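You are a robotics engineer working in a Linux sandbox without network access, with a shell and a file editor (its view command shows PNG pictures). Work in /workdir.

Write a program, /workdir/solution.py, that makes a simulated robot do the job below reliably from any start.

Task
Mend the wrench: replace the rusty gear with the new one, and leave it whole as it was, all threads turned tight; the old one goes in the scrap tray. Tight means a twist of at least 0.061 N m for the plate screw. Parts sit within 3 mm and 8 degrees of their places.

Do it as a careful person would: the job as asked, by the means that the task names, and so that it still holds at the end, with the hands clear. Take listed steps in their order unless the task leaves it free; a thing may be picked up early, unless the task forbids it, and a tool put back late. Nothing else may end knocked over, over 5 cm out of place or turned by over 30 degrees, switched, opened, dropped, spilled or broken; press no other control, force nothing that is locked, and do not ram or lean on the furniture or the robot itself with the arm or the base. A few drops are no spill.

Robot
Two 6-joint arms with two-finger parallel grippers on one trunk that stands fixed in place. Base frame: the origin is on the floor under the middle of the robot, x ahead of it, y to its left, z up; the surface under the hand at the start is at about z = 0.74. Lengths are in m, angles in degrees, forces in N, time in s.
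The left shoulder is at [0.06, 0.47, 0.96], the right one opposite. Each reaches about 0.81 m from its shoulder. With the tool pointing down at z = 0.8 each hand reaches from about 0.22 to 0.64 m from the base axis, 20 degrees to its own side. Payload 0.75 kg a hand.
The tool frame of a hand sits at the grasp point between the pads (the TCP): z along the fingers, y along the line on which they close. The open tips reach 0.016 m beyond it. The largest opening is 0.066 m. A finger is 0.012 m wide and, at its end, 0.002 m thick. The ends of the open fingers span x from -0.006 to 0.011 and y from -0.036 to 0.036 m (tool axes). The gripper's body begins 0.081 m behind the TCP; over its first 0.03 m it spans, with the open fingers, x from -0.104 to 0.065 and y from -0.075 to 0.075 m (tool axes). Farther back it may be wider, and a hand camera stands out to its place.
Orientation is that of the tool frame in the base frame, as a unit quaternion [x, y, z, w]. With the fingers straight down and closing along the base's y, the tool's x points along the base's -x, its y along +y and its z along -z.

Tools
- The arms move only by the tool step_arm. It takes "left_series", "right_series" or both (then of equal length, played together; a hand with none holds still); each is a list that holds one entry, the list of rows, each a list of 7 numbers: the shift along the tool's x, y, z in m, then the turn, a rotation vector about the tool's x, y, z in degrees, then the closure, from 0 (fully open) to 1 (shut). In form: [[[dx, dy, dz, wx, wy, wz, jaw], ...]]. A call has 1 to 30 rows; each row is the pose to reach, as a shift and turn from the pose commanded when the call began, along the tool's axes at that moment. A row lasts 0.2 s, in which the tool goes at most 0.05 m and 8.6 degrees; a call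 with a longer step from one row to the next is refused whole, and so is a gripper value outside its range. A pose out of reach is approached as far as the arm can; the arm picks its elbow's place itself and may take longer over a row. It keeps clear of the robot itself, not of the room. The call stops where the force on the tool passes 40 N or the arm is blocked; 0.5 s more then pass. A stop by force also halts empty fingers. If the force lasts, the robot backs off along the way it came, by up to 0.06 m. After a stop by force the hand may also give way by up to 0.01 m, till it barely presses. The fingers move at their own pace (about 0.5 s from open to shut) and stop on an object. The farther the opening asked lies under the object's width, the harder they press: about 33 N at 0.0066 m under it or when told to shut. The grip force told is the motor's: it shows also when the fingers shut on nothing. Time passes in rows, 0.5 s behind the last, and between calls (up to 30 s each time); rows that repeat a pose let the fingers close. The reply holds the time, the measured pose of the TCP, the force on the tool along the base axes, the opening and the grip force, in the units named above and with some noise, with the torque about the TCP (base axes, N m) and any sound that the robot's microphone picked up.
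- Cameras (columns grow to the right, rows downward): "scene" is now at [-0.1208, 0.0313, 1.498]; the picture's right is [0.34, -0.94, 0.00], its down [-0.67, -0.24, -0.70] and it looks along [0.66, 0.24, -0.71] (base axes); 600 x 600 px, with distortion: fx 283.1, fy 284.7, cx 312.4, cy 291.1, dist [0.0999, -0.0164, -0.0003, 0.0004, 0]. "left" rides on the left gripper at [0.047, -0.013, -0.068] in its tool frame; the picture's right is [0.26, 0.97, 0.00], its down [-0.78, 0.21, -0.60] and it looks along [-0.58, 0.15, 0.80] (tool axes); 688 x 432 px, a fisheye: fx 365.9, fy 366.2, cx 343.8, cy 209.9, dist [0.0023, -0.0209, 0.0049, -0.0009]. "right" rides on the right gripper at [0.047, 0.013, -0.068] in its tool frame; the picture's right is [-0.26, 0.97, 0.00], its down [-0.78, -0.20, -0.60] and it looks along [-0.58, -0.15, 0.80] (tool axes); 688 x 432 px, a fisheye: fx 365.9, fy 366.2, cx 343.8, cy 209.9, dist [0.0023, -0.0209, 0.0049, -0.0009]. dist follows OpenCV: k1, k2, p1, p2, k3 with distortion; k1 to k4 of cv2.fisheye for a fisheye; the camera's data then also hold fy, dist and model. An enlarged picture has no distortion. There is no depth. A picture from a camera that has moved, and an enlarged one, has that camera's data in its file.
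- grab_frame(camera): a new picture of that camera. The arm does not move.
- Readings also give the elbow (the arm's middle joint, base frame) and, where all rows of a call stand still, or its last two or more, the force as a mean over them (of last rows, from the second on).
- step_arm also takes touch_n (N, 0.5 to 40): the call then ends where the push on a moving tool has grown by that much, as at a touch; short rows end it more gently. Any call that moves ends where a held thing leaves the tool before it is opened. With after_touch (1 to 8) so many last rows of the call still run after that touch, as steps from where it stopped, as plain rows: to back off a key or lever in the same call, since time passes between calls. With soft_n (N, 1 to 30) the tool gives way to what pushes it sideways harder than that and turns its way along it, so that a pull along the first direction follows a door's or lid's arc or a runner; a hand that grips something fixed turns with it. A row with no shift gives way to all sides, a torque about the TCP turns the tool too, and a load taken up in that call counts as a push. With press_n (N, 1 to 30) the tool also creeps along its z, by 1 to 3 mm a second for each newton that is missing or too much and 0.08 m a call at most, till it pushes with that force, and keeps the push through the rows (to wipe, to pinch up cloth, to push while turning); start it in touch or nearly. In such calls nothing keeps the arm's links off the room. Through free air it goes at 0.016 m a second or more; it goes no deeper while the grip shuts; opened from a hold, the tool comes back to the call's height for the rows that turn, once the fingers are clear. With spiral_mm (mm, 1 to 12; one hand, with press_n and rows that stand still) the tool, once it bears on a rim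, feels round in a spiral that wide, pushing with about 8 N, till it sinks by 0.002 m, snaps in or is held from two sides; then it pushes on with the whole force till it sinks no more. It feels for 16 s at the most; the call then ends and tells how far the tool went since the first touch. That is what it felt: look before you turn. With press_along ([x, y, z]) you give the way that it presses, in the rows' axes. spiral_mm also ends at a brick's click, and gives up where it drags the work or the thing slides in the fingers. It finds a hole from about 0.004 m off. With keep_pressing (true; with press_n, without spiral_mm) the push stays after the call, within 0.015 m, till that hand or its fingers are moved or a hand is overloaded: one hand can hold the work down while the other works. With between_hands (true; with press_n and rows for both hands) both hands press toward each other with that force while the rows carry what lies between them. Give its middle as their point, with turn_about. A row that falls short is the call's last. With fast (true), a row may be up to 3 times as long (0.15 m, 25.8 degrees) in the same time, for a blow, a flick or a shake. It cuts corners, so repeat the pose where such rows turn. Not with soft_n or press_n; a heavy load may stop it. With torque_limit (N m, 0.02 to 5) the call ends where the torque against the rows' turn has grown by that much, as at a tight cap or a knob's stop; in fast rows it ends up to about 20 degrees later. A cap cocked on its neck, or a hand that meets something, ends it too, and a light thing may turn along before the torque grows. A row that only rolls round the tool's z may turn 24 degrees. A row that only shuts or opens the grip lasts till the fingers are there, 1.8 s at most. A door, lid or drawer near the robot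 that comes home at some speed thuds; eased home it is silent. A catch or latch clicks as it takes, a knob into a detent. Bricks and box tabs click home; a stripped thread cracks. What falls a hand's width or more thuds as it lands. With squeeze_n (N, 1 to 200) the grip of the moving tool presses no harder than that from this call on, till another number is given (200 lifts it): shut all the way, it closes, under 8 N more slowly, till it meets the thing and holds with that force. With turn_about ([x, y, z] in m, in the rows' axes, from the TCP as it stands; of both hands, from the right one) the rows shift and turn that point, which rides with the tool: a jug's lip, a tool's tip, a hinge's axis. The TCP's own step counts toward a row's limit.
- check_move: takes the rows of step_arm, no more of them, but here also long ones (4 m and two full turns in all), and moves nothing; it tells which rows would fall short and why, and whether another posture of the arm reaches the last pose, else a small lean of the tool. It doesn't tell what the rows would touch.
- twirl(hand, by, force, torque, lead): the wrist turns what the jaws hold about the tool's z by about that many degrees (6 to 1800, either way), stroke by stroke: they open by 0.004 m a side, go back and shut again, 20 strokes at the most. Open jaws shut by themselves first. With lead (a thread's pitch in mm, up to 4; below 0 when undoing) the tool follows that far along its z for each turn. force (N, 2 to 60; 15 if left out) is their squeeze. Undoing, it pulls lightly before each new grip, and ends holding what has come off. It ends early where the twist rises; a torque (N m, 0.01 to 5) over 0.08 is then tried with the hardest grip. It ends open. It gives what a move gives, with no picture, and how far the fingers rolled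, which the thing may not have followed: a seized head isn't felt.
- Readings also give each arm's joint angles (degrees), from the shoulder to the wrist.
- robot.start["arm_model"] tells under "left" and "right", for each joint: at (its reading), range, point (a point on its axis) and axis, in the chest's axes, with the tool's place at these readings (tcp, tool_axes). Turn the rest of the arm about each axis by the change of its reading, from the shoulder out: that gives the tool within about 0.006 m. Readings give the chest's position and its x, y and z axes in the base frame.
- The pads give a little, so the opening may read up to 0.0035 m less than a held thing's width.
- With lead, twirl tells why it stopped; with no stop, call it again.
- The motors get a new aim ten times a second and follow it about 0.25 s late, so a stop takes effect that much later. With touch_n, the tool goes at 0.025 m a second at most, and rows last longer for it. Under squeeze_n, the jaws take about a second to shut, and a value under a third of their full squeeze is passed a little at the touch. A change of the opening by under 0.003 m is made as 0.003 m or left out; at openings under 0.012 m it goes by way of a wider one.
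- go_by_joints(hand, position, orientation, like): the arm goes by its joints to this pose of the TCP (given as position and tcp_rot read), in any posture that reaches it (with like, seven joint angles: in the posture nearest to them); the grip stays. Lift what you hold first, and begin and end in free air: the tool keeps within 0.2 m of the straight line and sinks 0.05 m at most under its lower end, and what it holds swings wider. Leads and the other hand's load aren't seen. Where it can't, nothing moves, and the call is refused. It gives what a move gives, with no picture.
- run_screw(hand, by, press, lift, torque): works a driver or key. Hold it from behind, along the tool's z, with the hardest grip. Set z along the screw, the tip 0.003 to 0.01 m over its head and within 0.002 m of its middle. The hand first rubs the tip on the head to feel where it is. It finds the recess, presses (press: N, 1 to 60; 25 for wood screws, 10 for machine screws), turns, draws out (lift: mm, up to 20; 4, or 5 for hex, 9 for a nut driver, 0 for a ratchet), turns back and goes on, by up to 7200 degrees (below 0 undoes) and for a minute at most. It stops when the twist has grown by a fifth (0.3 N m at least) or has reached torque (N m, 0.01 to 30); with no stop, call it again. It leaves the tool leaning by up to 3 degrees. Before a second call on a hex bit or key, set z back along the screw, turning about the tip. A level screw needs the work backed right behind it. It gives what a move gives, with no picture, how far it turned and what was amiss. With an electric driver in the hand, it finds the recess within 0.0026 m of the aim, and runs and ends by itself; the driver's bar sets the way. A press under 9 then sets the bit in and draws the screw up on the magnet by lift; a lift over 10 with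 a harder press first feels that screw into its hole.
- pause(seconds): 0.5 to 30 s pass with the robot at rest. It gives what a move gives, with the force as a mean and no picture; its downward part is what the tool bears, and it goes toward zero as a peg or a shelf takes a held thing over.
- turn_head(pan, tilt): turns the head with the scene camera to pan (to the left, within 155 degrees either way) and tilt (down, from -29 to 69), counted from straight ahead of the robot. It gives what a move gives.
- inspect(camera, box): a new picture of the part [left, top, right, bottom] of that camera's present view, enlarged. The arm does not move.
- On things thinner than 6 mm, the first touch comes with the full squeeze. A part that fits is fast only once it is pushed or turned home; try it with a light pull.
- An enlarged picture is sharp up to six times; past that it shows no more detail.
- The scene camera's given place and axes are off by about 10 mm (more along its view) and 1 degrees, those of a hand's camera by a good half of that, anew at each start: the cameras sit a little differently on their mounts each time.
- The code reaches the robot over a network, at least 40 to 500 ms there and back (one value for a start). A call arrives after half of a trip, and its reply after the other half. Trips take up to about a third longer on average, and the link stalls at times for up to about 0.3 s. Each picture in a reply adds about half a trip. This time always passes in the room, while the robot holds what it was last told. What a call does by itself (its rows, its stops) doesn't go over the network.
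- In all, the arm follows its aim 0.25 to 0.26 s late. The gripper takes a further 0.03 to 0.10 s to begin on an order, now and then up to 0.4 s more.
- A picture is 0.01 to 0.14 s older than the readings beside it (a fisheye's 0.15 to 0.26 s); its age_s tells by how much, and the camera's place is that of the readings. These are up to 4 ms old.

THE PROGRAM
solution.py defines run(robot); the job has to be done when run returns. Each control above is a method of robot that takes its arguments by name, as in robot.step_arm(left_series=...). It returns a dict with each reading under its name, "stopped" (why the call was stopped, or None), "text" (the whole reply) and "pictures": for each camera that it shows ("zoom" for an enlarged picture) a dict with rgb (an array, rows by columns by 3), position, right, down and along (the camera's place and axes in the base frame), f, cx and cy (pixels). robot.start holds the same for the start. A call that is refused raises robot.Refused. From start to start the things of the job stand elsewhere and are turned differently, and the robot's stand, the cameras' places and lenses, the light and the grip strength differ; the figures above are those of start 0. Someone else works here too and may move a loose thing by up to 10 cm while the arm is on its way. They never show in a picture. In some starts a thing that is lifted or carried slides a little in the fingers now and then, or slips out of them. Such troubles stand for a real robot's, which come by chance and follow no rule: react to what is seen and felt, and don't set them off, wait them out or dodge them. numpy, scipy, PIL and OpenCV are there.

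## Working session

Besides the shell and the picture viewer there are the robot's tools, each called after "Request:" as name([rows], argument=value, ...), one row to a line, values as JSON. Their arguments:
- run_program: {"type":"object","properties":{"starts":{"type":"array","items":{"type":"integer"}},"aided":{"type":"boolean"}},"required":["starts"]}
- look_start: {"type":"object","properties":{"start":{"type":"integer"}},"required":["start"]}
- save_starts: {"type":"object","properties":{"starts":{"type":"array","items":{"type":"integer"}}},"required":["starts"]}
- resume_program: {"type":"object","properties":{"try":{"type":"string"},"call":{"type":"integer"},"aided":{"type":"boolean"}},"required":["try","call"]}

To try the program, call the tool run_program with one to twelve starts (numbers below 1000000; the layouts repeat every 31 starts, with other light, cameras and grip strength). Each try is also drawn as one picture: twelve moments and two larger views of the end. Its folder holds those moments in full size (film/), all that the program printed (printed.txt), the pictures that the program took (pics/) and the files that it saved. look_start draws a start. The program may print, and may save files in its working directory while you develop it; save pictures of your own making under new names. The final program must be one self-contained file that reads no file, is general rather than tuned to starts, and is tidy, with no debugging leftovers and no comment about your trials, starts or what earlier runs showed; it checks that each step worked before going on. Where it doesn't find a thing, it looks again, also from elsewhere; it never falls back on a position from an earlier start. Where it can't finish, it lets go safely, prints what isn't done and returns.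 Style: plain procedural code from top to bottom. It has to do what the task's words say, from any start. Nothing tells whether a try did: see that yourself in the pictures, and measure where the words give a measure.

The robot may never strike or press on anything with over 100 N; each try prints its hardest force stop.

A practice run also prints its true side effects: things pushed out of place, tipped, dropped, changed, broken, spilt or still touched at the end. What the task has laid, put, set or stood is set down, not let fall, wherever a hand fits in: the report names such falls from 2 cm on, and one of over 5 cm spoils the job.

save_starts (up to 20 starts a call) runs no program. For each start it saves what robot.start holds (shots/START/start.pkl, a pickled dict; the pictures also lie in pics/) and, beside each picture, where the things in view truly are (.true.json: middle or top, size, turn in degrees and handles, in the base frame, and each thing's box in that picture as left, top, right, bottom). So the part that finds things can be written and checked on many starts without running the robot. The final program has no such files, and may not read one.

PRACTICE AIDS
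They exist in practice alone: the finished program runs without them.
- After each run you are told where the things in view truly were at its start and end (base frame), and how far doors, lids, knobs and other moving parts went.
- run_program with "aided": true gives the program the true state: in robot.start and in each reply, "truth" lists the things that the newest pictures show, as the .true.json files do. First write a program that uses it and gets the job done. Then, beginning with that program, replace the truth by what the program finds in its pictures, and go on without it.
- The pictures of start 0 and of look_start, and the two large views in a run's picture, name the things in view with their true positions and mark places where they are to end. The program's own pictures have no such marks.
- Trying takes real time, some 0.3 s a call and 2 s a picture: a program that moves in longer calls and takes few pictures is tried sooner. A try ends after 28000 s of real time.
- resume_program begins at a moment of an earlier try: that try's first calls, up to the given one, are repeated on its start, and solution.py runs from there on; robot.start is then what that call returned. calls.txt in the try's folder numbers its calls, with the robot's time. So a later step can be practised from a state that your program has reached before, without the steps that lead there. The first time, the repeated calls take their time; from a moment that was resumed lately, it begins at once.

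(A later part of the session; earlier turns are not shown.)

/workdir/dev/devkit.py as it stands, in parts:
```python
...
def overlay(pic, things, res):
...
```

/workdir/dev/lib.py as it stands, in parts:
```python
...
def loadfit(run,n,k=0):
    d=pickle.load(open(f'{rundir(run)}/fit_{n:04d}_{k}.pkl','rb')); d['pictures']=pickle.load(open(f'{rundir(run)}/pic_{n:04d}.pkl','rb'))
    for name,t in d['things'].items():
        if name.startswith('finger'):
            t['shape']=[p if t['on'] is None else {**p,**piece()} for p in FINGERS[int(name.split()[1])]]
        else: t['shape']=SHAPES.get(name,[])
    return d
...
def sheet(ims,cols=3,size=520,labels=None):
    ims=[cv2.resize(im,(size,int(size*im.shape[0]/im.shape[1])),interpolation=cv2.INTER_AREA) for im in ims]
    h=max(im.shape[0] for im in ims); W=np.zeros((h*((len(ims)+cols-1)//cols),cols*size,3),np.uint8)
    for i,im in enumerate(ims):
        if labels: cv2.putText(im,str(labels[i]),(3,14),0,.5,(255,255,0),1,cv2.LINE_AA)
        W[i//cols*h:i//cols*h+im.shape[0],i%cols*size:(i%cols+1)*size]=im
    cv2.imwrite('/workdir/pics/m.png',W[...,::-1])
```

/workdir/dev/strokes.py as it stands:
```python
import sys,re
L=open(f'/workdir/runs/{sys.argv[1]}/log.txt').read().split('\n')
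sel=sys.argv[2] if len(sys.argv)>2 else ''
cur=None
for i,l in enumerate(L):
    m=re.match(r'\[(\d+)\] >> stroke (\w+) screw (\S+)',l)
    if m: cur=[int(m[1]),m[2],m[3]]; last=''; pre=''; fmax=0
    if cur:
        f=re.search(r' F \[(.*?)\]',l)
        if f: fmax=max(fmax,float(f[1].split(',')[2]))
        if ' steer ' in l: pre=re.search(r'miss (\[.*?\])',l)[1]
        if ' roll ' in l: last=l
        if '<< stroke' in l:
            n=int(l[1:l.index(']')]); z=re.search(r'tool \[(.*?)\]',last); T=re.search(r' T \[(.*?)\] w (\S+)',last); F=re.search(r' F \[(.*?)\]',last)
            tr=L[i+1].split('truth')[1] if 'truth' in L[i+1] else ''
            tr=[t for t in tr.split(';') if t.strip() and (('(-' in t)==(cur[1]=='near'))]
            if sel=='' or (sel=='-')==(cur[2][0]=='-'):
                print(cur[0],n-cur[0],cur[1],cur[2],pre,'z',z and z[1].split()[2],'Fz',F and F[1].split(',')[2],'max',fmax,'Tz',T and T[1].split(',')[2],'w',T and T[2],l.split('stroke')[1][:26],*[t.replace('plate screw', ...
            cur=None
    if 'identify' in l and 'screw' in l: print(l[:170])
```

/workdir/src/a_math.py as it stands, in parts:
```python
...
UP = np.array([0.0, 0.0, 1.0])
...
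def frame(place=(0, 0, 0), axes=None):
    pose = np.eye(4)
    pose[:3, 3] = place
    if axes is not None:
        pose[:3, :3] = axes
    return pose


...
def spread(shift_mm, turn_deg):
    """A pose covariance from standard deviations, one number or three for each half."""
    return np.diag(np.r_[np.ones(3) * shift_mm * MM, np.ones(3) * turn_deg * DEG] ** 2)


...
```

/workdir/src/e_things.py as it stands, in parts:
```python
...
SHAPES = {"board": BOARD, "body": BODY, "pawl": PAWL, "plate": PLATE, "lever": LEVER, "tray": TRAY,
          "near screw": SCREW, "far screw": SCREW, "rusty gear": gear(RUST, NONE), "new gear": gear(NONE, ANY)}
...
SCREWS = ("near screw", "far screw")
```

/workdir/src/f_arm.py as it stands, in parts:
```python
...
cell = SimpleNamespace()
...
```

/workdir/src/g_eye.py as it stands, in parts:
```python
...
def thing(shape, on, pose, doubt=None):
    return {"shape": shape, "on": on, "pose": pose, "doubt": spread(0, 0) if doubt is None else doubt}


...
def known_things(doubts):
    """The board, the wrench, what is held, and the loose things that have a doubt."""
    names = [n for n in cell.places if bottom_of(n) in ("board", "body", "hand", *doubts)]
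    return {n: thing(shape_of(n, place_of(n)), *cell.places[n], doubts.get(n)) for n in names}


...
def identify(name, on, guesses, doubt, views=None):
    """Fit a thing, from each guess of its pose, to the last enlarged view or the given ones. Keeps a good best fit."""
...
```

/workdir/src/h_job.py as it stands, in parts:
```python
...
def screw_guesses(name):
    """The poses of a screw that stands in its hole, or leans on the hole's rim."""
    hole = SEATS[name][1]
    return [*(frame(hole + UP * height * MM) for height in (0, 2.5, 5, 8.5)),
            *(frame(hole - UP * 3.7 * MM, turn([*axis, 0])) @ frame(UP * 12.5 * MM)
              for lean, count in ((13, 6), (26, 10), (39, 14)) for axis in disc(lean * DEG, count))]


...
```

```bash
cd /workdir; for r in 012_start3 016_start3 017_start3 020_start3 021_start0 021_start6; do echo == $r; grep "truth.*plate screw" runs/$r/log.txt | awk '{printf "%s:%s ", $1, $8}' | cut -c1-900; echo; done; sed -n '/^def run/,$p' runs/021_start0/solution.py | tail -40
```

```text
== 012_start3
[139]:-119.0 [139]:-90.0 [145]:-62.0 [145]:-90.0 [151]:-15.0 [151]:-90.0 [155]:-34.0 [155]:-90.0 [158]:-54.0 [158]:-90.0 [161]:-74.0 [161]:-90.0 [164]:-92.0 [164]:-90.0 [167]:-92.0 [167]:-90.0 [170]:-94.0 [170]:-90.0 [173]:-95.0 [173]:-90.0 [176]:-96.0 [176]:-90.0 [178]:-104.0 [178]:-90.0 [187]:-101.0 [187]:-90.0 [189]:-162.0 [189]:-90.0 [194]:142.0 [194]:-90.0 [199]:97.0 [199]:-90.0 [204]:56.0 [204]:-90.0 [209]:16.0 [209]:-90.0 [214]:-33.0 [214]:-90.0 [219]:-77.0 [219]:-90.0 [224]:-122.0 [224]:-90.0 [229]:-167.0 [229]:-90.0 [234]:160.0 [234]:-90.0 [239]:111.0 [239]:-90.0 [244]:69.0 [244]:-90.0 [249]:28.0 [249]:-90.0 [254]:-13.0 [254]:-90.0 

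== 016_start3
[349]:9.0 [349]:-145.0 [396]:13.0 [396]:-124.0 [410]:-30.0 [410]:-31.0 [412]:-180.0 [412]:-32.0 [414]:-130.0 [414]:-32.0 [416]:-66.0 [416]:-32.0 [418]:-4.0 [418]:-32.0 [420]:-61.0 [420]:-32.0 [422]:-57.0 [422]:-32.0 [424]:18.0 [424]:-32.0 [426]:-65.0 [426]:-32.0 [428]:89.0 [428]:-32.0 [430]:88.0 [430]:-32.0 [432]:82.0 [432]:-32.0 [434]:82.0 [434]:-32.0 [436]:81.0 [436]:-38.0 

== 017_start3
[379]:3.0 [379]:-140.0 [381]:3.0 [381]:-140.0 [385]:2.0 [385]:-140.0 [391]:2.0 [391]:-140.0 [396]:2.0 [396]:-140.0 [398]:2.0 [398]:-140.0 [402]:2.0 [402]:-140.0 [408]:2.0 [408]:-140.0 [413]:2.0 [413]:-140.0 [415]:2.0 [415]:-140.0 [419]:2.0 [419]:-140.0 [425]:3.0 [425]:-140.0 [430]:3.0 [430]:-140.0 [432]:3.0 [432]:-140.0 [436]:3.0 [436]:-140.0 [442]:3.0 [442]:-140.0 [448]:3.0 [448]:-140.0 [450]:3.0 [450]:-140.0 [454]:3.0 [454]:-140.0 [460]:3.0 [460]:-140.0 [465]:3.0 [465]:-140.0 [467]:3.0 [467]:-140.0 [471]:3.0 [471]:-140.0 [477]:3.0 [477]:-140.0 [482]:3.0 [482]:-140.0 [484]:3.0 [484]:-140.0 [488]:3.0 [488]:-140.0 [494]:3.0 [494]:-140.0 

== 020_start3
[350]:9.0 [350]:-158.0 [353]:-12.0 [353]:-158.0 [357]:-12.0 [357]:-158.0 [363]:-11.0 [363]:-158.0 [371]:4.0 [371]:-154.0 [373]:4.0 [373]:-154.0 [377]:3.0 [377]:-151.0 [383]:3.0 [383]:-151.0 [393]:6.0 [393]:-103.0 [396]:6.0 [396]:-103.0 [400]:6.0 [400]:-103.0 [406]:5.0 [406]:-104.0 [416]:2.0 [416]:-107.0 [422]:2.0 [422]:-107.0 [426]:2.0 [426]:-107.0 [432]:2.0 [432]:-108.0 [442]:2.0 [442]:-107.0 [446]:2.0 [446]:-107.0 [450]:2.0 [450]:-107.0 [456]:2.0 [456]:-108.0 [467]:1.0 [467]:-108.0 [471]:1.0 [471]:-108.0 [475]:1.0 [475]:-108.0 [481]:1.0 [481]:-108.0 [493]:2.0 [493]:-107.0 [496]:2.0 [496]:-107.0 [500]:2.0 [500]:-107.0 [506]:2.0 [506]:-107.0 [621]:2.0 [621]:-106.0 [627]:2.0 [627]:-106.0 [633]:2.0 [633]:-106.0 [639]:2.0 [639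]:-106.0 [645]:2.0 [645]:-106.0 [651]:2.0 [651]:-106.0 [657]:2.0 [657]:-106.0 [659]:2.0 [659]:-106.0 [663]:2.0 [663]:-106.0 [667]:2.0 [667]:-106.0 

== 021_start0
[23]:-90.0 [23]:-90.0 [67]:-90.0 [67]:-90.0 [90]:-90.0 [90]:-51.0 [94]:-90.0 [94]:-99.0 [102]:-90.0 [102]:-59.0 [110]:-90.0 [110]:-48.0 [118]:-90.0 [118]:-94.0 [126]:-90.0 [126]:-98.0 [134]:-90.0 [134]:-105.0 [142]:-90.0 [142]:-108.0 [150]:-90.0 [150]:-107.0 [156]:-90.0 [156]:-107.0 [161]:-90.0 [161]:-106.0 [165]:-84.0 [165]:-107.0 [167]:-84.0 [167]:-107.0 [169]:-84.0 [169]:-107.0 [190]:-84.0 [190]:-107.0 

== 021_start6
[23]:-90.0 [23]:-90.0 [97]:-90.0 [97]:-77.0 [102]:-90.0 [102]:-99.0 [110]:-90.0 [110]:-57.0 [118]:-90.0 [118]:-93.0 [126]:-90.0 [126]:-95.0 [134]:-90.0 [134]:-96.0 [142]:-90.0 [142]:-96.0 [150]:-90.0 [150]:-97.0 [158]:-90.0 [158]:-102.0 [165]:-90.0 [165]:-102.0 [172]:-90.0 [172]:-102.0 [174]:-90.0 [174]:-102.0 [176]:-90.0 [176]:-102.0 [188]:-90.0 [188]:-102.0 

        travel(upright([*G,.1],yaw)@frame([.015,0,0])); look(np.r_[G,.03],.05)
    travel(upright([*Tr,.13],0)); look(np.r_[Tr,.01],.1); truth()
    checkpoint('lever')
    name='far screw'
    def views(yaws):
        for yaw in yaws:
            travel(upright([0,-.05,.088],yaw),.066); look(np.array([0,-.045,.035]),.035,{n:spread([.2,.2,1.5],0) for n in SCREWS})
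    views((-90,0,90))
    s=place_of(name)[:3,3]
    yaw=160-roll_for(upright(s,0))/DEG
    at=lambda z: leaned(upright([s[0],s[1],z*MM],yaw)@frame([-.0015,0,0]))
    glide(at(72),width=.016); lower(at(49.7))
    def centre(z=49.7):
        for i in range(4):
            m=miss(at(z))
            if np.hypot(*m[:2])<.8*MM and abs(m[2])<.7*MM: break
            steer(at(z),m[2] if abs(m[2])>.7*MM else 0)
    def rollto(a): roll(read_angles()[5]/DEG-a,.016)
    # undo from the other end of the range
    yaw-=320; rollto(-160); centre(); set_jaws(0)
    for lim in (.03,.05,.07,.09,.12,.16):
        log('UNDO LIMIT',lim); st=roll(-40,0,torque_limit=lim); truth(['screw'],'left')
        if not st: break
    rollto(-160); centre(); roll(-320,0); truth(['screw'],'left')
    yaw+=320
    for i in range(3):
        rollto(160); centre(); set_jaws(0); log('LIMIT .04'); st=roll(320,0,torque_limit=.04); truth(['screw'],'left')
        if st: break
    for lim in (.06,.08,.1,.13,.17):
        rollto(160); centre(); set_jaws(0); log('LIMIT',lim); st=roll(120,0,torque_limit=lim); truth(['screw'],'left')
    rollto(160); centre(); set_jaws(0)
    try: order('step_arm',left_series=[[[0,0,0,0,0,t,1] for t in (0,64,128,192,192)]],fast=True); cell.command['left']=cell.command['left']@yawed(192); state('fast')
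    except Exception as e: log(e)
    truth(['screw'],'left')
    yaw-=160; rollto(0); centre()
    for tq in (.07,.09,.12):
        order('twirl',hand='left',by=60,force=60,torque=tq); cell.command['left']=read_pose(); state('twirl'); truth(['screw'],'left')
    set_jaws(.02); lift(raised(tool_pose(),.03)); views((0,))
    lower(leaned(upright([0,-.05,.07],0))); truth()
    pickle.dump(DEV.rec, open('rec.pkl', 'wb'))
```

```bash
cd /workdir; python3 dev/strokes.py 032_start35 + | grep -v identify | tail -42 | cut -c1-120; sed -n '/===== covered/,$p' runs/032_start37/log.txt | grep "identify\|fit\|plate on" | cut -c1-200; sed -n 372,393p runs/032_start40/log.txt | cut -c1-200; cat runs/032_start40/log.txt | grep -A1 ">> patches" | head
```

```text
697 10 far 255 [-0.4 -0.1  0.8] z 48.66 Fz  4.4 max 4.4 Tz  0.11 w 0.0069  0.11
707 13 far 255 [0.4 1.1 0.7] z 48.68 Fz  5.3 max 5.3 Tz  0.13 w 0.0069  0.13
720 8 far 255 [0.7 0.7 0.2] z 48.86 Fz  6.1 max 6.1 Tz  0.13 w 0.0071  0.13
728 10 far 255 [-0.8  0.6  0.7] z 48.27 Fz  4.5 max 4.5 Tz  0.07 w 0.0071  0.07
738 11 far 255 [ 0.  -0.7  0.8] z 48.39 Fz  6.9 max 6.9 Tz  0.14 w 0.0067  0.14
749 10 far 255 [ 1.  -0.8  0.8] z 48.79 Fz  0.6 max 1.93 Tz  -0.17 w 0.0069  inf
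759 8 far 255 [0.5 0.2 0.7] z 48.87 Fz  4.5 max 4.5 Tz  0.1 w 0.0071  0.1
767 8 far 255 [-0.6 -1.   0.5] z 49.29 Fz  1.5 max 2.26 Tz  -0.15 w 0.0067  inf
798 12 near 255 [-0.2  0.6  0.7] z 48.96 Fz  2.1 max 2.86 Tz  -0.16 w 0.0071  inf
810 7 near 255 [-0.2  1.3 -0.2] z 50.4 Fz  -0.1 max 1.96 Tz  -0.12 w 0.0063  inf
825 8 near 80 [ 0.9 -0.3 -0. ] z 50.37 Fz  2.2 max 2.2 Tz  0.16 w 0.0063  0.16
833 11 near 80 [ 0.1 -0.3  1.6] z 49.05 Fz  0.9 max 2.55 Tz  0.15 w 0.0067  0.15
844 10 near 80 [-0.4 -1.   1.4] z 48.66 Fz  1.2 max 2.06 Tz  0.16 w 0.0067  0.16
854 12 near 80 [-0.7 -0.5  2.3] z 48.39 Fz  0.7 max 3.58 Tz  0.19 w 0.0067  0.19
866 9 near 80 [ 0.9  0.2 -0.1] z 50.5 Fz  3.0 max 3.0 Tz  0.09 w 0.0063  0.09
896 8 near 255 [ 0.2  0.9 -0.4] z 50.15 Fz  -0.3 max 3.3 Tz  -0.12 w 0.0065  inf
904 8 near 255 [-0.  -0.3  0.1] z 50.04 Fz  3.6 max 3.6 Tz  -0.09 w 0.0065  inf
920 12 near 80 [ 0.2 -0.6  2.1] z 47.96 Fz  -0.5 max 2.28 Tz  0.18 w 0.0067  0.18
932 8 near 80 [0.3 0.  1.5] z 49.07 Fz  1.6 max 1.82 Tz  0.2 w 0.0067  0.2
940 13 near 80 [ 0.3 -0.2  1.6] z 48.79 Fz  0.3 max 2.78 Tz  0.18 w 0.0067  0.18
953 8 near 80 [0.1 0.  0.8] z 50.06 Fz  1.6 max 2.25 Tz  0.1 w 0.0063  0.1
961 10 far 255 [ 0.1 -0.3  0.3] z 50.27 Fz  4.9 max 4.9 Tz  0.14 w 0.0069  0.14
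971 10 far 255 [-0.9 -0.6 -0.1] z 50.42 Fz  0.8 max 2.51 Tz  -0.04 w 0.0063  inf
981 12 far 255 [ 0.8 -0.8 -0.3] z 50.27 Fz  1.3 max 2.21 Tz  -0.09 w 0.0063  inf
1001 8 far 80 [ 1.  -0.8 -0.2] z 50.79 Fz  3.2 max 3.2 Tz  0.23 w 0.0063  0.23
1009 8 far 80 [ 0.3 -0.9  1. ] z 49.06 Fz  -0.3 max 2.54 Tz  0.2 w 0.0067  0.2
1026 9 near 255 [1.1 0.5 1.6] z 48.19 Fz  1.5 max 2.78 Tz  -0.17 w 0.0067  inf
1060 10 near 255 [ 0.6 -0.3  1.3] z 48.43 Fz  -0.4 max 2.02 Tz  -0.18 w 0.0069  inf
1070 9 near 255 [ 0.7 -0.1  1.1] z 48.22 Fz  2.9 max 2.9 Tz  0.16 w 0.0071  0.16
1079 9 near 255 [0.1 0.9 0.5] z 49. Fz  0.1 max 2.78 Tz  -0.2 w 0.0071  inf
1088 10 near 255 [ 0.1 -0.2  1.7] z 48.71 Fz  2.0 max 4.9 Tz  -0.14 w 0.0071  inf
1107 9 near 80 [-0.2  0.   1.6] z 48.52 Fz  -1.0 max 3.05 Tz  0.14 w 0.0067  0.14
1116 11 near 80 [ 0.2  0.6 -0.5] z 50.5 Fz  2.3 max 2.3 Tz  0.11 w 0.0063  0.11
1127 11 near 80 [-0.6  0.2 -0.2] z 50.26 Fz  5.5 max 5.5 Tz  0.11 w 0.0063  0.11
1138 8 near 80 [ 0.2 -0.5  0.2] z 50.44 Fz  3.7 max 3.7 Tz  0.13 w 0.0063  0.13
1146 10 near 80 [-0.9 -0.1  0.1] z 49.25 Fz  1.9 max 3.1 Tz  0.11 w 0.0067  0.11
1156 10 near 80 [ 0.4 -1.1  0.4] z 50.18 Fz  0.1 max 2.2 Tz  0.09 w 0.0063  0.09
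1175 7 near 255 [-0.   0.8  0.4] z 49.27 Fz  1.0 max 3.39 Tz  -0.15 w 0.0071  inf
1182 8 near 255 [ 0.7 -0.3  0.6] z 48.91 Fz  2.2 max 2.2 Tz  0.2 w 0.0071  0.2
1190 9 near 255 [-1.3 -0.6  0. ] z 50.06 Fz  2.9 max 2.9 Tz  -0.09 w 0.0065  inf
1199 8 near 255 [-0.6  0.8 -0.2] z 50.2 Fz  1.1 max 1.67 Tz  -0.09 w 0.0065  inf
1216 8 near 80 [ 0.2 -0.1  0. ] z 50.33 Fz  1.5 max 1.89 Tz  0.08 w 0.0063  0.08
[594] fit 0.1s cam [-0.1  -0.1   0.04 -0.04  0.09 -0.07] board 96%/176 body 78%/111 pawl 80%/121 plate 87%/281 near screw 20%/123 far screw 33%/118 new gear 46%/50
[594]      plate on body [ 0.98 -0.02 28.    0.    0.   -0.97] sd [0.1  0.05 0.   0.   0.   0.17]
[598] fit 0.1s cam [ 0.15 -0.16  0.24 -0.12  0.14  0.03] board 95%/242 body 90%/171 pawl 91%/115 plate 90%/312 near screw 27%/127 far screw 25%/120 new gear 56%/51
[598]      plate on body [ 0.97  0.1  28.    0.    0.   -1.05] sd [0.06 0.06 0.   0.   0.   0.12]
[598] identify pawl True 3 guesses 0.2s [2 1 0] [85. 85. 84.] [  0.12 -28.98   0.     0.     0.    -0.36] 90%/169
[598] identify near screw False 34 guesses 3.3s [ 8  0 17  9] [14. -0. -2. -4.] [-13.68 -50.52  11.89  -1.09 -18.98  -0.91] 48%/172
[598] identify far screw True 34 guesses 3.4s [2 1 0 9] [56. 44.  5. -9.] [ 12.12 -49.62   8.79  -0.94   0.32   0.4 ] 74%/162
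[605] fit 0.1s cam [ 0.06 -0.01  0.05 -0.    0.01 -0.06] board 96%/174 body 66%/92 pawl 87%/116 plate 85%/283 near screw 20%/119 far screw 70%/127 new gear 5%/3
[605]      plate on body [ 1.06  0.08 28.    0.    0.   -1.17] sd [0.1  0.05 0.   0.   0.   0.17]
[605] identify pawl True 3 guesses 0.2s [1 0 2] [119. 119. 112.] [  0.3  -28.92   0.     0.     0.    -0.39] 86%/257
[605] identify near screw False 34 guesses 3.4s [8 7 9 2] [ 22.  14.  -6. -12.] [-13.98 -50.02  11.29   2.3  -10.48   1.16] 51%/187
[610] fit 0.1s cam [-0.21 -0.25  0.43 -0.02  0.13 -0.05] board 88%/142 body 85%/106 pawl 94%/121 plate 87%/297 near screw 14%/121 far screw 75%/132 new gear 58%/53
[610]      plate on body [ 1.25 -0.05 28.    0.    0.   -1.33] sd [0.09 0.05 0.   0.   0.   0.16]
[610] identify pawl True 3 guesses 0.2s [2 1 0] [164. 162. 162.] [  0.3  -29.07   0.     0.     0.    -0.26] 87%/347
[610] identify near screw False 34 guesses 3.5s [8 7 3 0] [ 18.   7.   6. -18.] [-14.99 -49.95  10.71  -0.58 -12.63   0.35] 50%/175
[314] steer miss [ 1.1 -1.4  8.1] t 497.5 tool [ -1.15  -1.38  67.19  -0.05   0.1  -89.7 ] lag [-0.25 -2.05  0.44  0.31 -0.56 -0.03] F [1.41, -2.45, -7.22] T [-0.11, -0.12, -0.05] w 0.0343 32.4
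[315] steer miss [ 0.1 -0.9 -0.2] t 498.8 tool [ -0.24  -1.75  75.48  -0.36  -0.3  -89.7 ] lag [-0.24 -1.93  0.27  0.43 -0.42 -0.11] F [3.12, -3.58, -6.55] T [0.1, -0.01, -0.09] w 0.0343 32.7
[315] << draw_off True
[315] >> park plate 
[315] >> set_down plate  
[316] glide miss [ 2.5 -2.3  1.7] t 500.0 tool [ -2.55   0.31  92.1    0.2    0.26 -89.6 ] lag [-0.26 -2.04  0.22  0.38 -0.54 -0.16] F [0.2, -1.7, -5.9] T [-0.05, -0.16, -0.06] w 0.0343 33.4
[317] glide miss [ 1.2 -1.1 -2.3] t 502.4 tool [-81.12 146.    96.48  -0.59  -0.55 -89.8 ] lag [-0.4  -1.    0.57  0.49 -0.26 -0.68] F [4.5, -8.0, -4.7] T [0.11, 0.06, 0.08] w 0.0343 32.5
[318] glide miss [ 1.1 -1.4  1. ] t 503.9 tool [-80.78 146.2   62.31  -0.37   0.09 -89.9 ] lag [-0.22  0.46  0.45  0.19 -0.06 -0.3 ] F [-0.3, -1.9, 2.6] T [0.1, 0.04, 0.02] w 0.0343 33.0
[321] fit 0.2s cam [-0.52  0.79 -0.42  0.13  0.1   0.03] board 84%/234 body 94%/89 pawl 15%/7 plate 87%/355 rusty gear 25%/15 near screw 79%/118 far screw 89%/119
[321]      body on None [-0.13  0.13  0.    0.    0.    0.32] sd [0.25 0.38 0.   0.   0.   0.24]
[321]      plate on hand [ -3.57   0.1  -20.5    3.41   3.36  89.75] sd [0.06 0.05 0.12 0.22 0.13 0.19]
[321]      near screw on plate [-11.54 -51.26   4.     0.     0.     0.  ] sd [0.18 0.19 0.   0.   0.   0.  ]
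[321]      far screw on plate [ 12.47 -51.18   4.     0.     0.     0.  ] sd [0.17 0.19 0.   0.   0.   0.  ]
[322] steer miss [ -0.7  -0.9 -17.3] t 506.9 tool [-79.39 145.63  49.84  -0.73   0.03 -89.4 ] lag [-0.18  0.24  0.79  0.6  -0.5  -0.72] F [0.19, -0.45, 1.97] T [0.1, 0.07, 0.07] w 0.0343 33.3
[323] steer miss [  0.1  -1.1 -10. ] t 508.1 tool [-80.22 146.06  42.56  -1.41  -0.22 -89.4 ] lag [-0.16  0.6   0.5   0.63 -0.06 -0.89] F [0.75, -1.06, 3.42] T [0.03, 0.06, 0.06] w 0.0343 32.6
[324] steer miss [-0.3 -1.3 -3.7] t 509.4 tool [-79.83 146.35  36.35  -1.85  -0.1  -89.9 ] lag [-0.02  0.31  0.66  0.55 -0.35 -0.28] F [-0.46, 0.56, 3.22] T [0.09, 0.13, 0.0] w 0.0343 32.6
[325] steer miss [-0.3 -1.1 -1.3] t 510.6 tool [-79.83 146.32  33.93  -2.31  -0.16 -89.9 ] lag [-0.    0.33  0.79  0.86 -0.58 -0.59] F [-0.19, 0.36, 4.25] T [0.01, 0.12, 0.04] w 0.0343 33.2
[326] steer miss [-0.7 -1.  -0.1] t 511.8 tool [-79.49 146.46  32.72  -2.77  -0.26 -89.8 ] lag [ 0.05  0.27  0.93  1.   -0.58 -0.69] F [1.46, -0.58, 8.14] T [0.23, 0.29, -0.01] w 0.0343 32.7
[327] steer miss [-0.7 -0.9 -4.1] t 513.0 tool [-79.34 146.49  32.72  -3.25   0.04 -89.9 ] lag [ 0.27  0.13  1.19  0.65 -0.82 -0.18] F [2.0, -0.74, 10.26] T [0.29, 0.08, -0.02] w 0.0343 33.1
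[328] steer miss [-0.7 -0.8 -4. ] t 514.3 tool [-79.4  146.61  32.71  -3.82   0.09 -89.8 ] lag [ 0.49  0.14  1.17  0.54 -0.51 -0.06] F [3.83, -1.95, 6.71] T [0.23, 0.01, -0.03] w 0.0343 33.7
[329] steer miss [-0.7 -0.6 -4. ] t 515.6 tool [-79.4  146.46  32.7   -3.9    0.07 -89.8 ] lag [ 0.49  0.08  1.28  1.06 -0.65 -0.68] F [4.08, -0.39, 8.21] T [0.21, 0.01, -0.09] w 0.0343 32.8
[330] steer miss [-0.7 -0.5 -7. ] t 516.9 tool [-79.46 146.44  32.66  -4.27  -0.19 -89.8 ] lag [ 0.54  0.8   1.08  1.01 -0.67 -0.6 ] F [2.9, 0.92, 14.35] T [0.28, 0.38, 0.02] w 0.0343 33.2
[5] >> patches new gear  
[5] << patches [array([  -2.49, -158.39,    2.78]), array([ 172.62, -166.01,  179.39]), array([-84.25,  70.25,  90.  ]), array([172.25,  -7.75, 180.  ]), array([187.25, -14.5 , 180.  ])]
[5] >> patches tray  
[5] << patches [array([ 73.25, 212.75, 180.  ])]
--
[436] >> patches new gear  
[436] << patches [array([-120.52, -184.14,  173.66]), array([ 161., -187.,  180.]), array([-127.75, -158.5 ,  180.  ]), array([ 185., -142.,  180.])]
--
[460] >> patches new gear  
[460] << patches [array([ 177.77, -158.69,    1.36]), array([173.63,   5.92, 176.82]), array([-83.5 ,  68.75,  90.  ]), array([183.5 , -12.25, 180.  ]), array([110. , 288.5, 180. ])]
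```

```bash
cd /workdir; cat dev/t51.py; cat dev/ov.py; python3 - <<'EOF'
exec(open('/workdir/dev/lib.py').read())
ims=[]
for n in (594,598,605,610):
    p=pickle.load(open(f'runs/032_start37/pic_{n:04d}.pkl','rb'))[-1]; ims.append((255*(p['rgb']/255.)**.6).astype(np.uint8))
sheet(ims,2,600)
EOF
```

```text
exec(open('/workdir/dev/lib.py').read())
import re
pairs=[]
for f in sorted(glob.glob('/workdir/runs/0[23]*/log.txt')):
    run=f.split('/')[-2]; fits=[]
    for l in open(f):
        m=re.match(r'\[(\d+)\] fit ',l)
        if m: fits.append(int(m[1]))
        if 'identify pawl' in l and len(fits)>1: pairs.append((run,fits[-2],fits[-1]))
v=sys.argv[1]
if v!='old':
    SHAPES['pawl']=[prism(oblong(-2.42, 2.42, -3.6, 3.6) * MM, BODY_TOP, 40.5 * MM, side=ANY, crease=ANY, top=ANY, pitch=0.6 * MM),
        prism(oblong(-1.43, 1.43, -2.62, 2.62) * MM, 41.9*MM, 42 * MM, top=ANY,crease=ANY, pitch=0.6 * MM)]
    k={'any':ANY,'dark':DARK}[v]
    SHAPES['plate']=[prism(pear(30, 21, 45.1) * MM, 0, 4 * MM, top=k, foot=ANY), prism(disc(17.5 * MM, 24), 4 * MM, 12 * MM),
       line_on_top(disc(4.75*MM,48)+STEM[:2],4*MM,DARK,.6*MM), line_on_top(disc(13.75*MM,64),12*MM,ANY)]
for run,a,b in pairs:
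    if (len(sys.argv)>2 and run not in sys.argv[2:]) or not all(os.path.exists(f'runs/{run}/{k}.pkl') for n in (a,b) for k in (f'fit_{n:04d}_0',f'pic_{n:04d}')): continue
    views=[];R=[]
    for n in (a,b):
        d=loadfit(run,n)
        for s in SCREWS:
            if s in d['things'] and v!='old': d['things'][s]['shape']=bare(SCREW)
        if R:
            for k in ('body','plate'): d['things'][k]['pose']=R[0][k]['pose']
        r=fit(d['pictures'],d['things']); R.append(r); views.append({**d['pictures'][-1],'eye':r['camera']['pose']})
    cell.places={k:(t['on'],r[k]['pose']) for k,t in d['things'].items() if k in SHAPES}
    tool_pose=lambda:frame(UP); log=lambda *a:None
    out=[]
    f0=fit
    for name in ('pawl',)+SCREWS:
        hole = SEATS[name][1]
        guesses = [frame(hole + UP * height * MM) for height in (0, 2.5, 5, 8.5)]
        guesses += [frame(hole - UP * 3.7 * MM, turn([*axis, 0])) @ frame(UP * 12.5 * MM) for lean, count in ((13, 6), (26, 10), (39, 14)) for axis in disc(lean * DEG, count)]
        RR=[]
        def fit(p,t):
            r=f0(p,t); RR.append(r[name]); return r
        if name=='pawl': _identify("pawl", "body", [frame(STEM) @ yawed(yaw) for yaw in (-10, 0, 10)], flat(0.7, 4), views)
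        else: _identify(name,'plate',guesses,spread(.8,4),views)
        fit=f0; r=max(RR,key=lambda r:r['shown']*(r['share']-.4))
        out.append('%d%% %s'%(100*r['share'],(p6(r['pose'])-np.r_[hole/MM,0,0,0])[[0,1,5] if name=='pawl' else slice(0,5)].round(1)))
    print(run[1:3]+run[9:],a,'pl',[int(100*r['plate']['share']) for r in R],'d',(carry(R[0]['body']['pose']@R[0]['plate']['pose'],[0,-.05,0])-carry(R[1]['body']['pose']@R[1]['plate']['pose'],[0,-.05,0]))[:2].__mul__(1000).round(1),*out,flush=True)
exec(open('/workdir/dev/lib.py').read())
# ov.py cols size run:call[:k[:pic]] ...   (r prefix = refit)
ims=[]; run=None
for a in sys.argv[3:]:
    if '_' in a: run=a; continue
    re=a.startswith('r'); p=[int(v) for v in a.lstrip('r').split(':')]+[0,-1][a.count(':'):]
    d=loadfit(run,p[0],p[1]); res=fit(d['pictures'],d['things']) if re else d['result']
    ims.append((run+' '+a,overlay(d['pictures'][p[2]],d['things'],res)))
sheet([i for _,i in ims],int(sys.argv[1]),int(sys.argv[2]),[l for l,_ in ims])
```

View /workdir/pics/m.png

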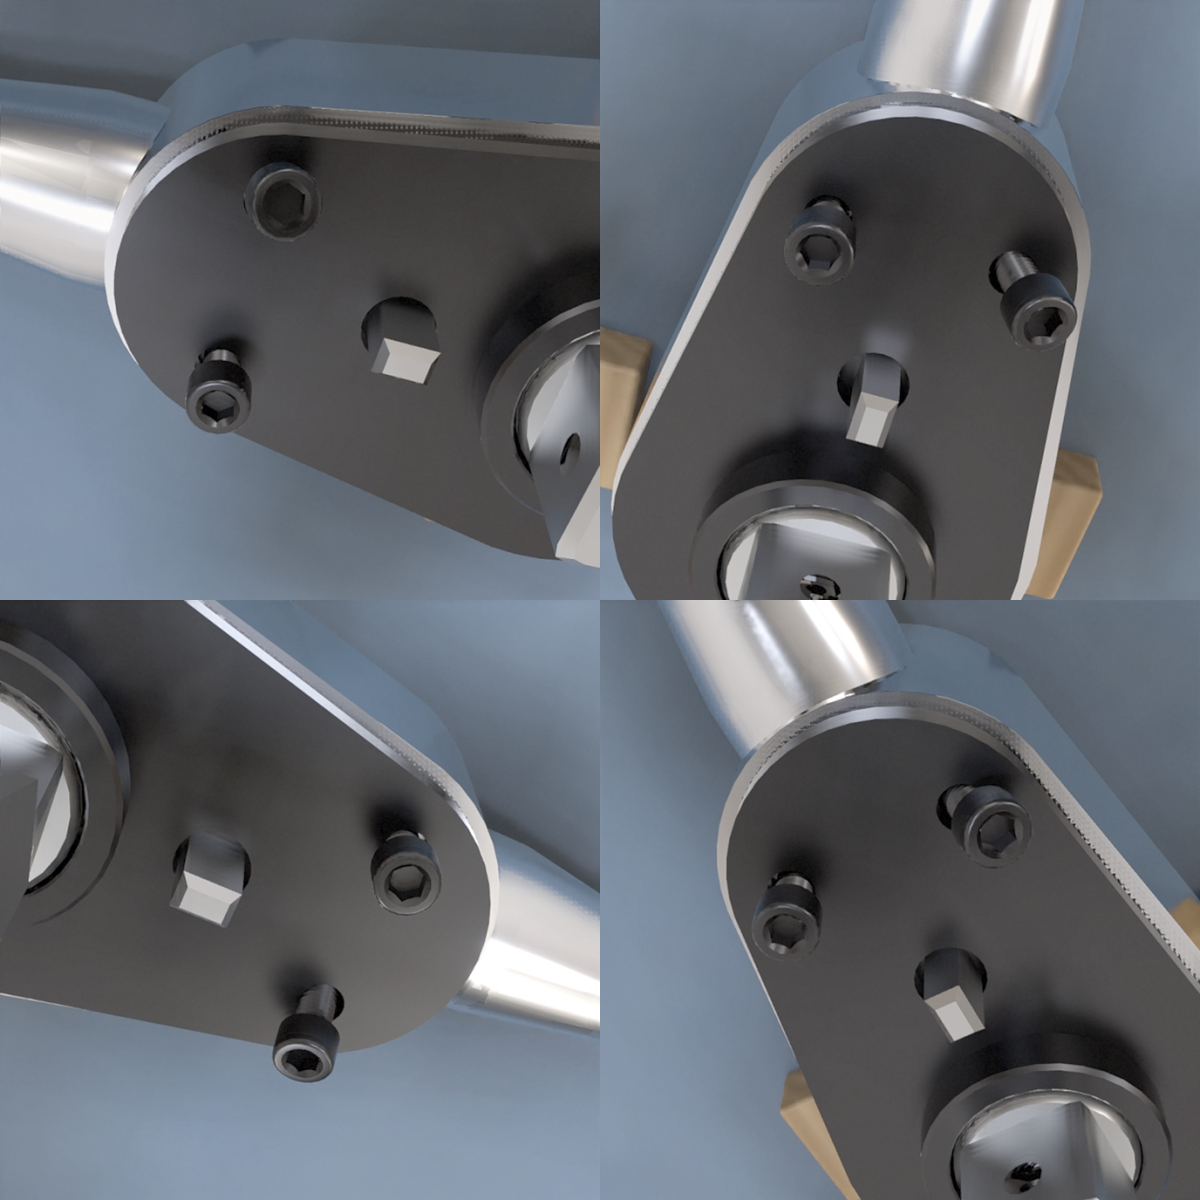

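```bash
cd /workdir; cat > dev/t56.py <<'EOF'
exec(open('/workdir/dev/lib.py').read())
ims=[]
tool_pose=lambda:frame(UP)
for n in (594,598,605,610):
    d=loadfit('032_start37',n); r=d['result']
    cell.places={k:(t['on'],r[k]['pose']) for k,t in d['things'].items() if k in SHAPES}
    v={**d['pictures'][-1],'eye':r['camera']['pose']}
    for name in SCREWS:
        identify(name,'plate',screw_guesses(name),spread(.8,4),[v])
    th={k:t for k,t in known_things({}).items()}; th['camera']=thing([],None,v['eye'])
    ims.append(overlay(v,th,th))
sheet(ims,2,600)
EOF
python3 dev/t56.py;  sed -n '/>> seat plate/,/===== covered/p' runs/032_start37/log.txt | cut -c1-200
```

```text
identify near screw True 34 guesses 3.0s [17  8  1  2] [21.  6. -3. -6.] [-15.47 -49.48  11.71   3.69 -22.66   0.98] 73%/64
identify far screw True 34 guesses 2.9s [2 1 3 8] [40. 39. 34. 15.] [ 12.01 -49.54   8.75   0.07   1.21   0.44] 87%/83
identify near screw True 34 guesses 2.8s [9 8 0 3] [ 19.  16.  -5. -10.] [-13.98 -50.57  12.78   9.65  -5.57  -0.53] 63%/82
identify far screw True 34 guesses 2.8s [1 2 4 0] [29. 23.  4. -2.] [ 12.13 -48.83   6.97  -1.89  -0.52   0.13] 77%/79
identify near screw True 34 guesses 2.7s [7 3 8 2] [30. 25.  1. -4.] [-13.33 -48.7   11.44  -7.67  -7.3   -0.17] 72%/94
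identify far screw True 34 guesses 2.9s [1 2 0 5] [40. 40. 40. 18.] [ 11.37 -50.12   6.57   0.97  -1.82  -0.29] 91%/79
identify near screw False 34 guesses 2.9s [ 8  2 18  9] [15. -3. -5. -6.] [-15.11 -50.27  11.6    0.39 -12.79   0.26] 58%/81
identify far screw True 34 guesses 2.9s [2 1 0 9] [33. 31. 29.  2.] [ 12.12 -49.6    8.6   -3.07   1.29   0.04] 79%/83
[557] >> seat plate 
[558] glide miss [-2.6  1.9 -3. ] t 901.5 tool [-76.96 142.82 103.01  -0.2   -0.62 -90.2 ] lag [ 0.38 -0.53 -0.91  0.16  0.51  0.35] F [1.3, -0.5, -6.4] T [-0.08, -0.06, 0.01] w 0.0343 33.5
[559] glide miss [ 2.5 -1.2  3.4] t 904.1 tool [ -2.47  -1.6   96.47   0.51  -0.01 -89.6 ] lag [ 0.21  1.19 -1.87  0.42  0.79  0.38] F [-10.7, 11.1, -1.0] T [-0.11, -0.04, -0.08] w 0.0343 33.1
[560] glide miss [-1.2  4.3  1.3] t 905.5 tool [  1.    -6.81  89.18  -0.39  -0.43 -90.2 ] lag [-0.25  0.54 -0.72  0.21  0.06  0.11] F [-7.6, 6.4, -0.2] T [0.07, 0.11, 0.04] w 0.0343 32.9
[563] fit 0.1s cam [-0.04  0.14 -0.    0.01 -0.02  0.01] board 97%/291 body 99%/124 plate 83%/383 near screw 74%/113 far screw 82%/118 new gear 85%/48
[563]      body on None [-0.54  0.61  0.    0.    0.    0.09] sd [0.11 0.11 0.   0.   0.   0.21]
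[563]      plate on hand [ -2.98  -0.05 -21.27  -0.23   0.07  89.8 ] sd [0.06 0.05 0.13 0.25 0.13 0.15]
[563]      near screw on plate [-11.52 -50.52   4.     0.     0.     0.  ] sd [0.16 0.16 0.   0.   0.   0.  ]
[563]      far screw on plate [ 12.42 -50.28   4.     0.     0.     0.  ] sd [0.15 0.15 0.   0.   0.   0.  ]
[564] steer miss [-0.9  0.7 -4.2] t 909.1 tool [  0.4   -3.24  83.44   0.51  -0.08 -89.7 ] lag [-0.26  0.87 -0.74  0.18  0.69  0.37] F [-2.1, 1.73, 1.26] T [-0.01, 0.02, -0.09] w 0.0343 32.6
[565] steer miss [-0.8  0.6 -1. ] t 910.5 tool [  0.31  -3.16  80.23   0.61   0.02 -89.7 ] lag [-0.29  0.76 -0.57  0.25  0.48  0.35] F [-2.3, 2.08, 1.14] T [0.05, 0.1, -0.1] w 0.0343 32.9
[566] steer miss [-1.   0.7 -1. ] t 911.8 tool [  0.47  -3.24  80.24   0.59  -0.01 -89.7 ] lag [-0.31  0.74 -0.33  0.28  0.41  0.35] F [-0.97, 0.99, 1.41] T [0.08, 0.15, -0.08] w 0.0343 33.2
[567] steer miss [ 0.5 -0.6  1.3] t 913.2 tool [ -0.85  -2.16  77.93   1.     0.36 -89.8 ] lag [-0.37  0.52 -0.16  0.37  0.14  0.31] F [-0.57, 0.25, 1.22] T [0.09, 0.06, -0.02] w 0.0343 33.0
[568] steer miss [  0.5  -0.6 -28.7] t 914.5 tool [ -0.85  -2.16  77.93   1.     0.36 -89.8 ] lag [-0.41  0.4   0.06  0.37 -0.08  0.33] F [0.68, -1.61, 0.86] T [0.05, 0.04, -0.02] w 0.0343 32.4
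[569] steer miss [  0.5  -0.6 -28.7] t 915.9 tool [ -0.85  -2.16  77.93   1.     0.36 -89.8 ] lag [-0.44  0.28  0.28  0.4  -0.2   0.32] F [1.21, -1.49, 1.33] T [0.08, 0.06, -0.06] w 0.0343 32.9
[570] steer miss [  0.6  -0.6 -27.4] t 917.2 tool [ -1.    -2.13  76.62   0.96   0.32 -89.8 ] lag [-0.49  0.16  0.24  0.44 -0.01  0.31] F [4.95, -5.22, 0.66] T [0.12, 0.0, -0.01] w 0.0343 32.7
[571] steer miss [  0.8  -1.9 -23.1] t 918.6 tool [ -1.1   -0.74  72.37   0.71   0.52 -89.5 ] lag [-0.32  0.05 -0.39  0.13  0.5   0.31] F [5.75, -6.18, -0.63] T [0.1, 0.0, 0.05] w 0.0343 32.8
[572] steer miss [ 0.3 -1.1  0.4] t 920.0 tool [ -0.59  -1.46  70.88   0.58   0.39 -89.5 ] lag [-0.29  0.52 -0.24  0.4  -0.18  0.09] F [-5.87, 4.74, 0.28] T [0.13, 0.08, -0.01] w 0.0343 32.8
[573] steer miss [  0.3  -1.1 -21.6] t 921.3 tool [ -0.59  -1.46  70.88   0.58   0.39 -89.5 ] lag [-0.26  0.45 -0.1   0.41 -0.3   0.03] F [-6.23, 5.3, 0.59] T [0.13, 0.07, -0.01] w 0.0343 32.8
[574] steer miss [  0.2   0.2 -20.9] t 922.7 tool [ -0.53  -2.59  70.15   0.14   0.36 -89.6 ] lag [-0.21  0.4  -0.16  0.14  0.07  0.15] F [2.27, -2.31, 1.17] T [0.14, 0.04, 0.04] w 0.0343 33.4
[575] steer miss [ 0.1  0.5 -6.2] t 924.0 tool [ -0.46  -2.87  64.45  -0.     0.26 -89.5 ] lag [-0.17  0.84 -0.49  0.07  0.38  0.11] F [0.07, -0.86, 1.88] T [0.17, 0.08, 0.04] w 0.0343 33.1
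[576] steer miss [ 0.3 -0.8 -1. ] t 925.4 tool [ -0.62  -1.73  59.25   0.41   0.39 -89.6 ] lag [-0.13  0.59 -0.42  0.23  0.02  0.1 ] F [-6.37, 5.3, 0.71] T [0.02, 0.09, -0.02] w 0.0343 32.9
[577] steer miss [ 0.  -0.5  2.6] t 926.9 tool [ -0.4   -1.93  55.67   0.22   0.22 -89.7 ] lag [-0.08  0.49 -0.75  0.19  0.53  0.16] F [-3.4, 2.7, 0.32] T [-0.08, -0.1, 0.08] w 0.0343 33.3
[578] steer miss [-1.   0.8 -5.5] t 928.3 tool [  0.51  -3.17  53.77  -0.02  -0.01 -89.7 ] lag [-0.06  0.57 -0.55  0.18  0.2   0.14] F [-0.3, 0.2, 1.1] T [0.15, 0.09, 0.02] w 0.0343 33.2
[579] steer miss [-1.   0.8 -5.3] t 929.7 tool [  0.53  -3.19  53.57  -0.06  -0.05 -89.7 ] lag [-0.02  0.82 -0.52  0.13  0.32  0.17] F [0.24, -1.02, 2.14] T [0.1, 0.11, 0.02] w 0.0343 32.9
[580] steer miss [-0.2 -0.1 -2.5] t 931.1 tool [ -0.2   -2.35  50.73   0.29   0.31 -89.7 ] lag [ 0.02  0.63 -0.2   0.12 -0.06  0.18] F [-9.02, 8.33, 1.18] T [-0.18, -0.11, -0.03] w 0.0343 32.9
[581] steer miss [-1.1  0.6 -2. ] t 932.4 tool [  0.69  -2.97  50.27   0.08   0.1  -89.6 ] lag [ 0.08  0.72 -0.05  0.11  0.19  0.16] F [0.77, -0.31, 2.11] T [0.08, 0.08, -0.03] w 0.0343 33.3
[582] steer miss [-1.   0.5 -1. ] t 933.8 tool [  0.49  -2.9   49.28   0.01   0.01 -89.7 ] lag [ 0.11  0.91 -0.23  0.13  0.54  0.17] F [7.37, -6.49, 6.91] T [0.17, 0.22, -0.03] w 0.0343 32.5
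[583] steer miss [-1.   0.5 -0. ] t 935.2 tool [  0.49  -2.9   49.28   0.01   0.01 -89.7 ] lag [ 0.15  0.86 -0.13  0.11  0.45  0.19] F [7.88, -6.66, 7.43] T [0.15, 0.22, -0.04] w 0.0343 32.6
[584] steer miss [-0.9  0.4 -0.1] t 936.5 tool [  0.42  -2.82  49.37   0.02   0.02 -89.7 ] lag [ 0.19  0.83 -0.05  0.1   0.49  0.19] F [8.16, -6.78, 6.68] T [0.19, 0.22, 0.1] w 0.0343 32.3
[585] steer miss [-0.9  0.4 -0. ] t 937.9 tool [  0.42  -2.82  49.28   0.02   0.03 -89.7 ] lag [0.23 0.78 0.05 0.09 0.53 0.2 ] F [8.68, -7.88, 6.48] T [0.15, 0.17, 0.12] w 0.0343 32.7
[586] steer miss [-0.8  0.4 -0. ] t 939.3 tool [  0.28  -2.82  49.29   0.08  -0.14 -89.8 ] lag [ 0.21  0.82 -0.05  0.24  0.74  0.19] F [3.11, -2.44, 5.17] T [-0.18, 0.09, 0.03] w 0.0343 32.9
[586] >> release plate body  
[587] relax t 940.3 tool [  0.78  -2.98  51.27   0.21  -0.15 -89.8 ] lag [-0.01 -0.23 -0.71  0.21 -0.08  0.15] F [-4.8, 3.8, -2.5] T [0.08, 0.05, -0.07] w 0.0343 33.0
[588] set_jaws t 941.5 tool [  1.05  -3.46  51.38   0.08  -0.21 -89.8 ] lag [-0.01 -0.23 -0.69  0.16  0.04  0.16] F [-2.3, 2.09, -2.27] T [0.13, 0.07, 0.01] w 0.0463 0.1
[589] steer miss [-1.4  0.3 -2.3] t 942.9 tool [  2.27  -3.66  61.66  -0.19  -0.73 -89.8 ] lag [ 0.   -0.57 -0.75  0.3   0.52  0.19] F [6.74, -6.37, -3.99] T [-0.12, -0.05, -0.04] w 0.0463 0.0
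[589] ===== covered t 942.9 slack [ 0.    0.06 -1.16  0.13  0.31  0.18]
```

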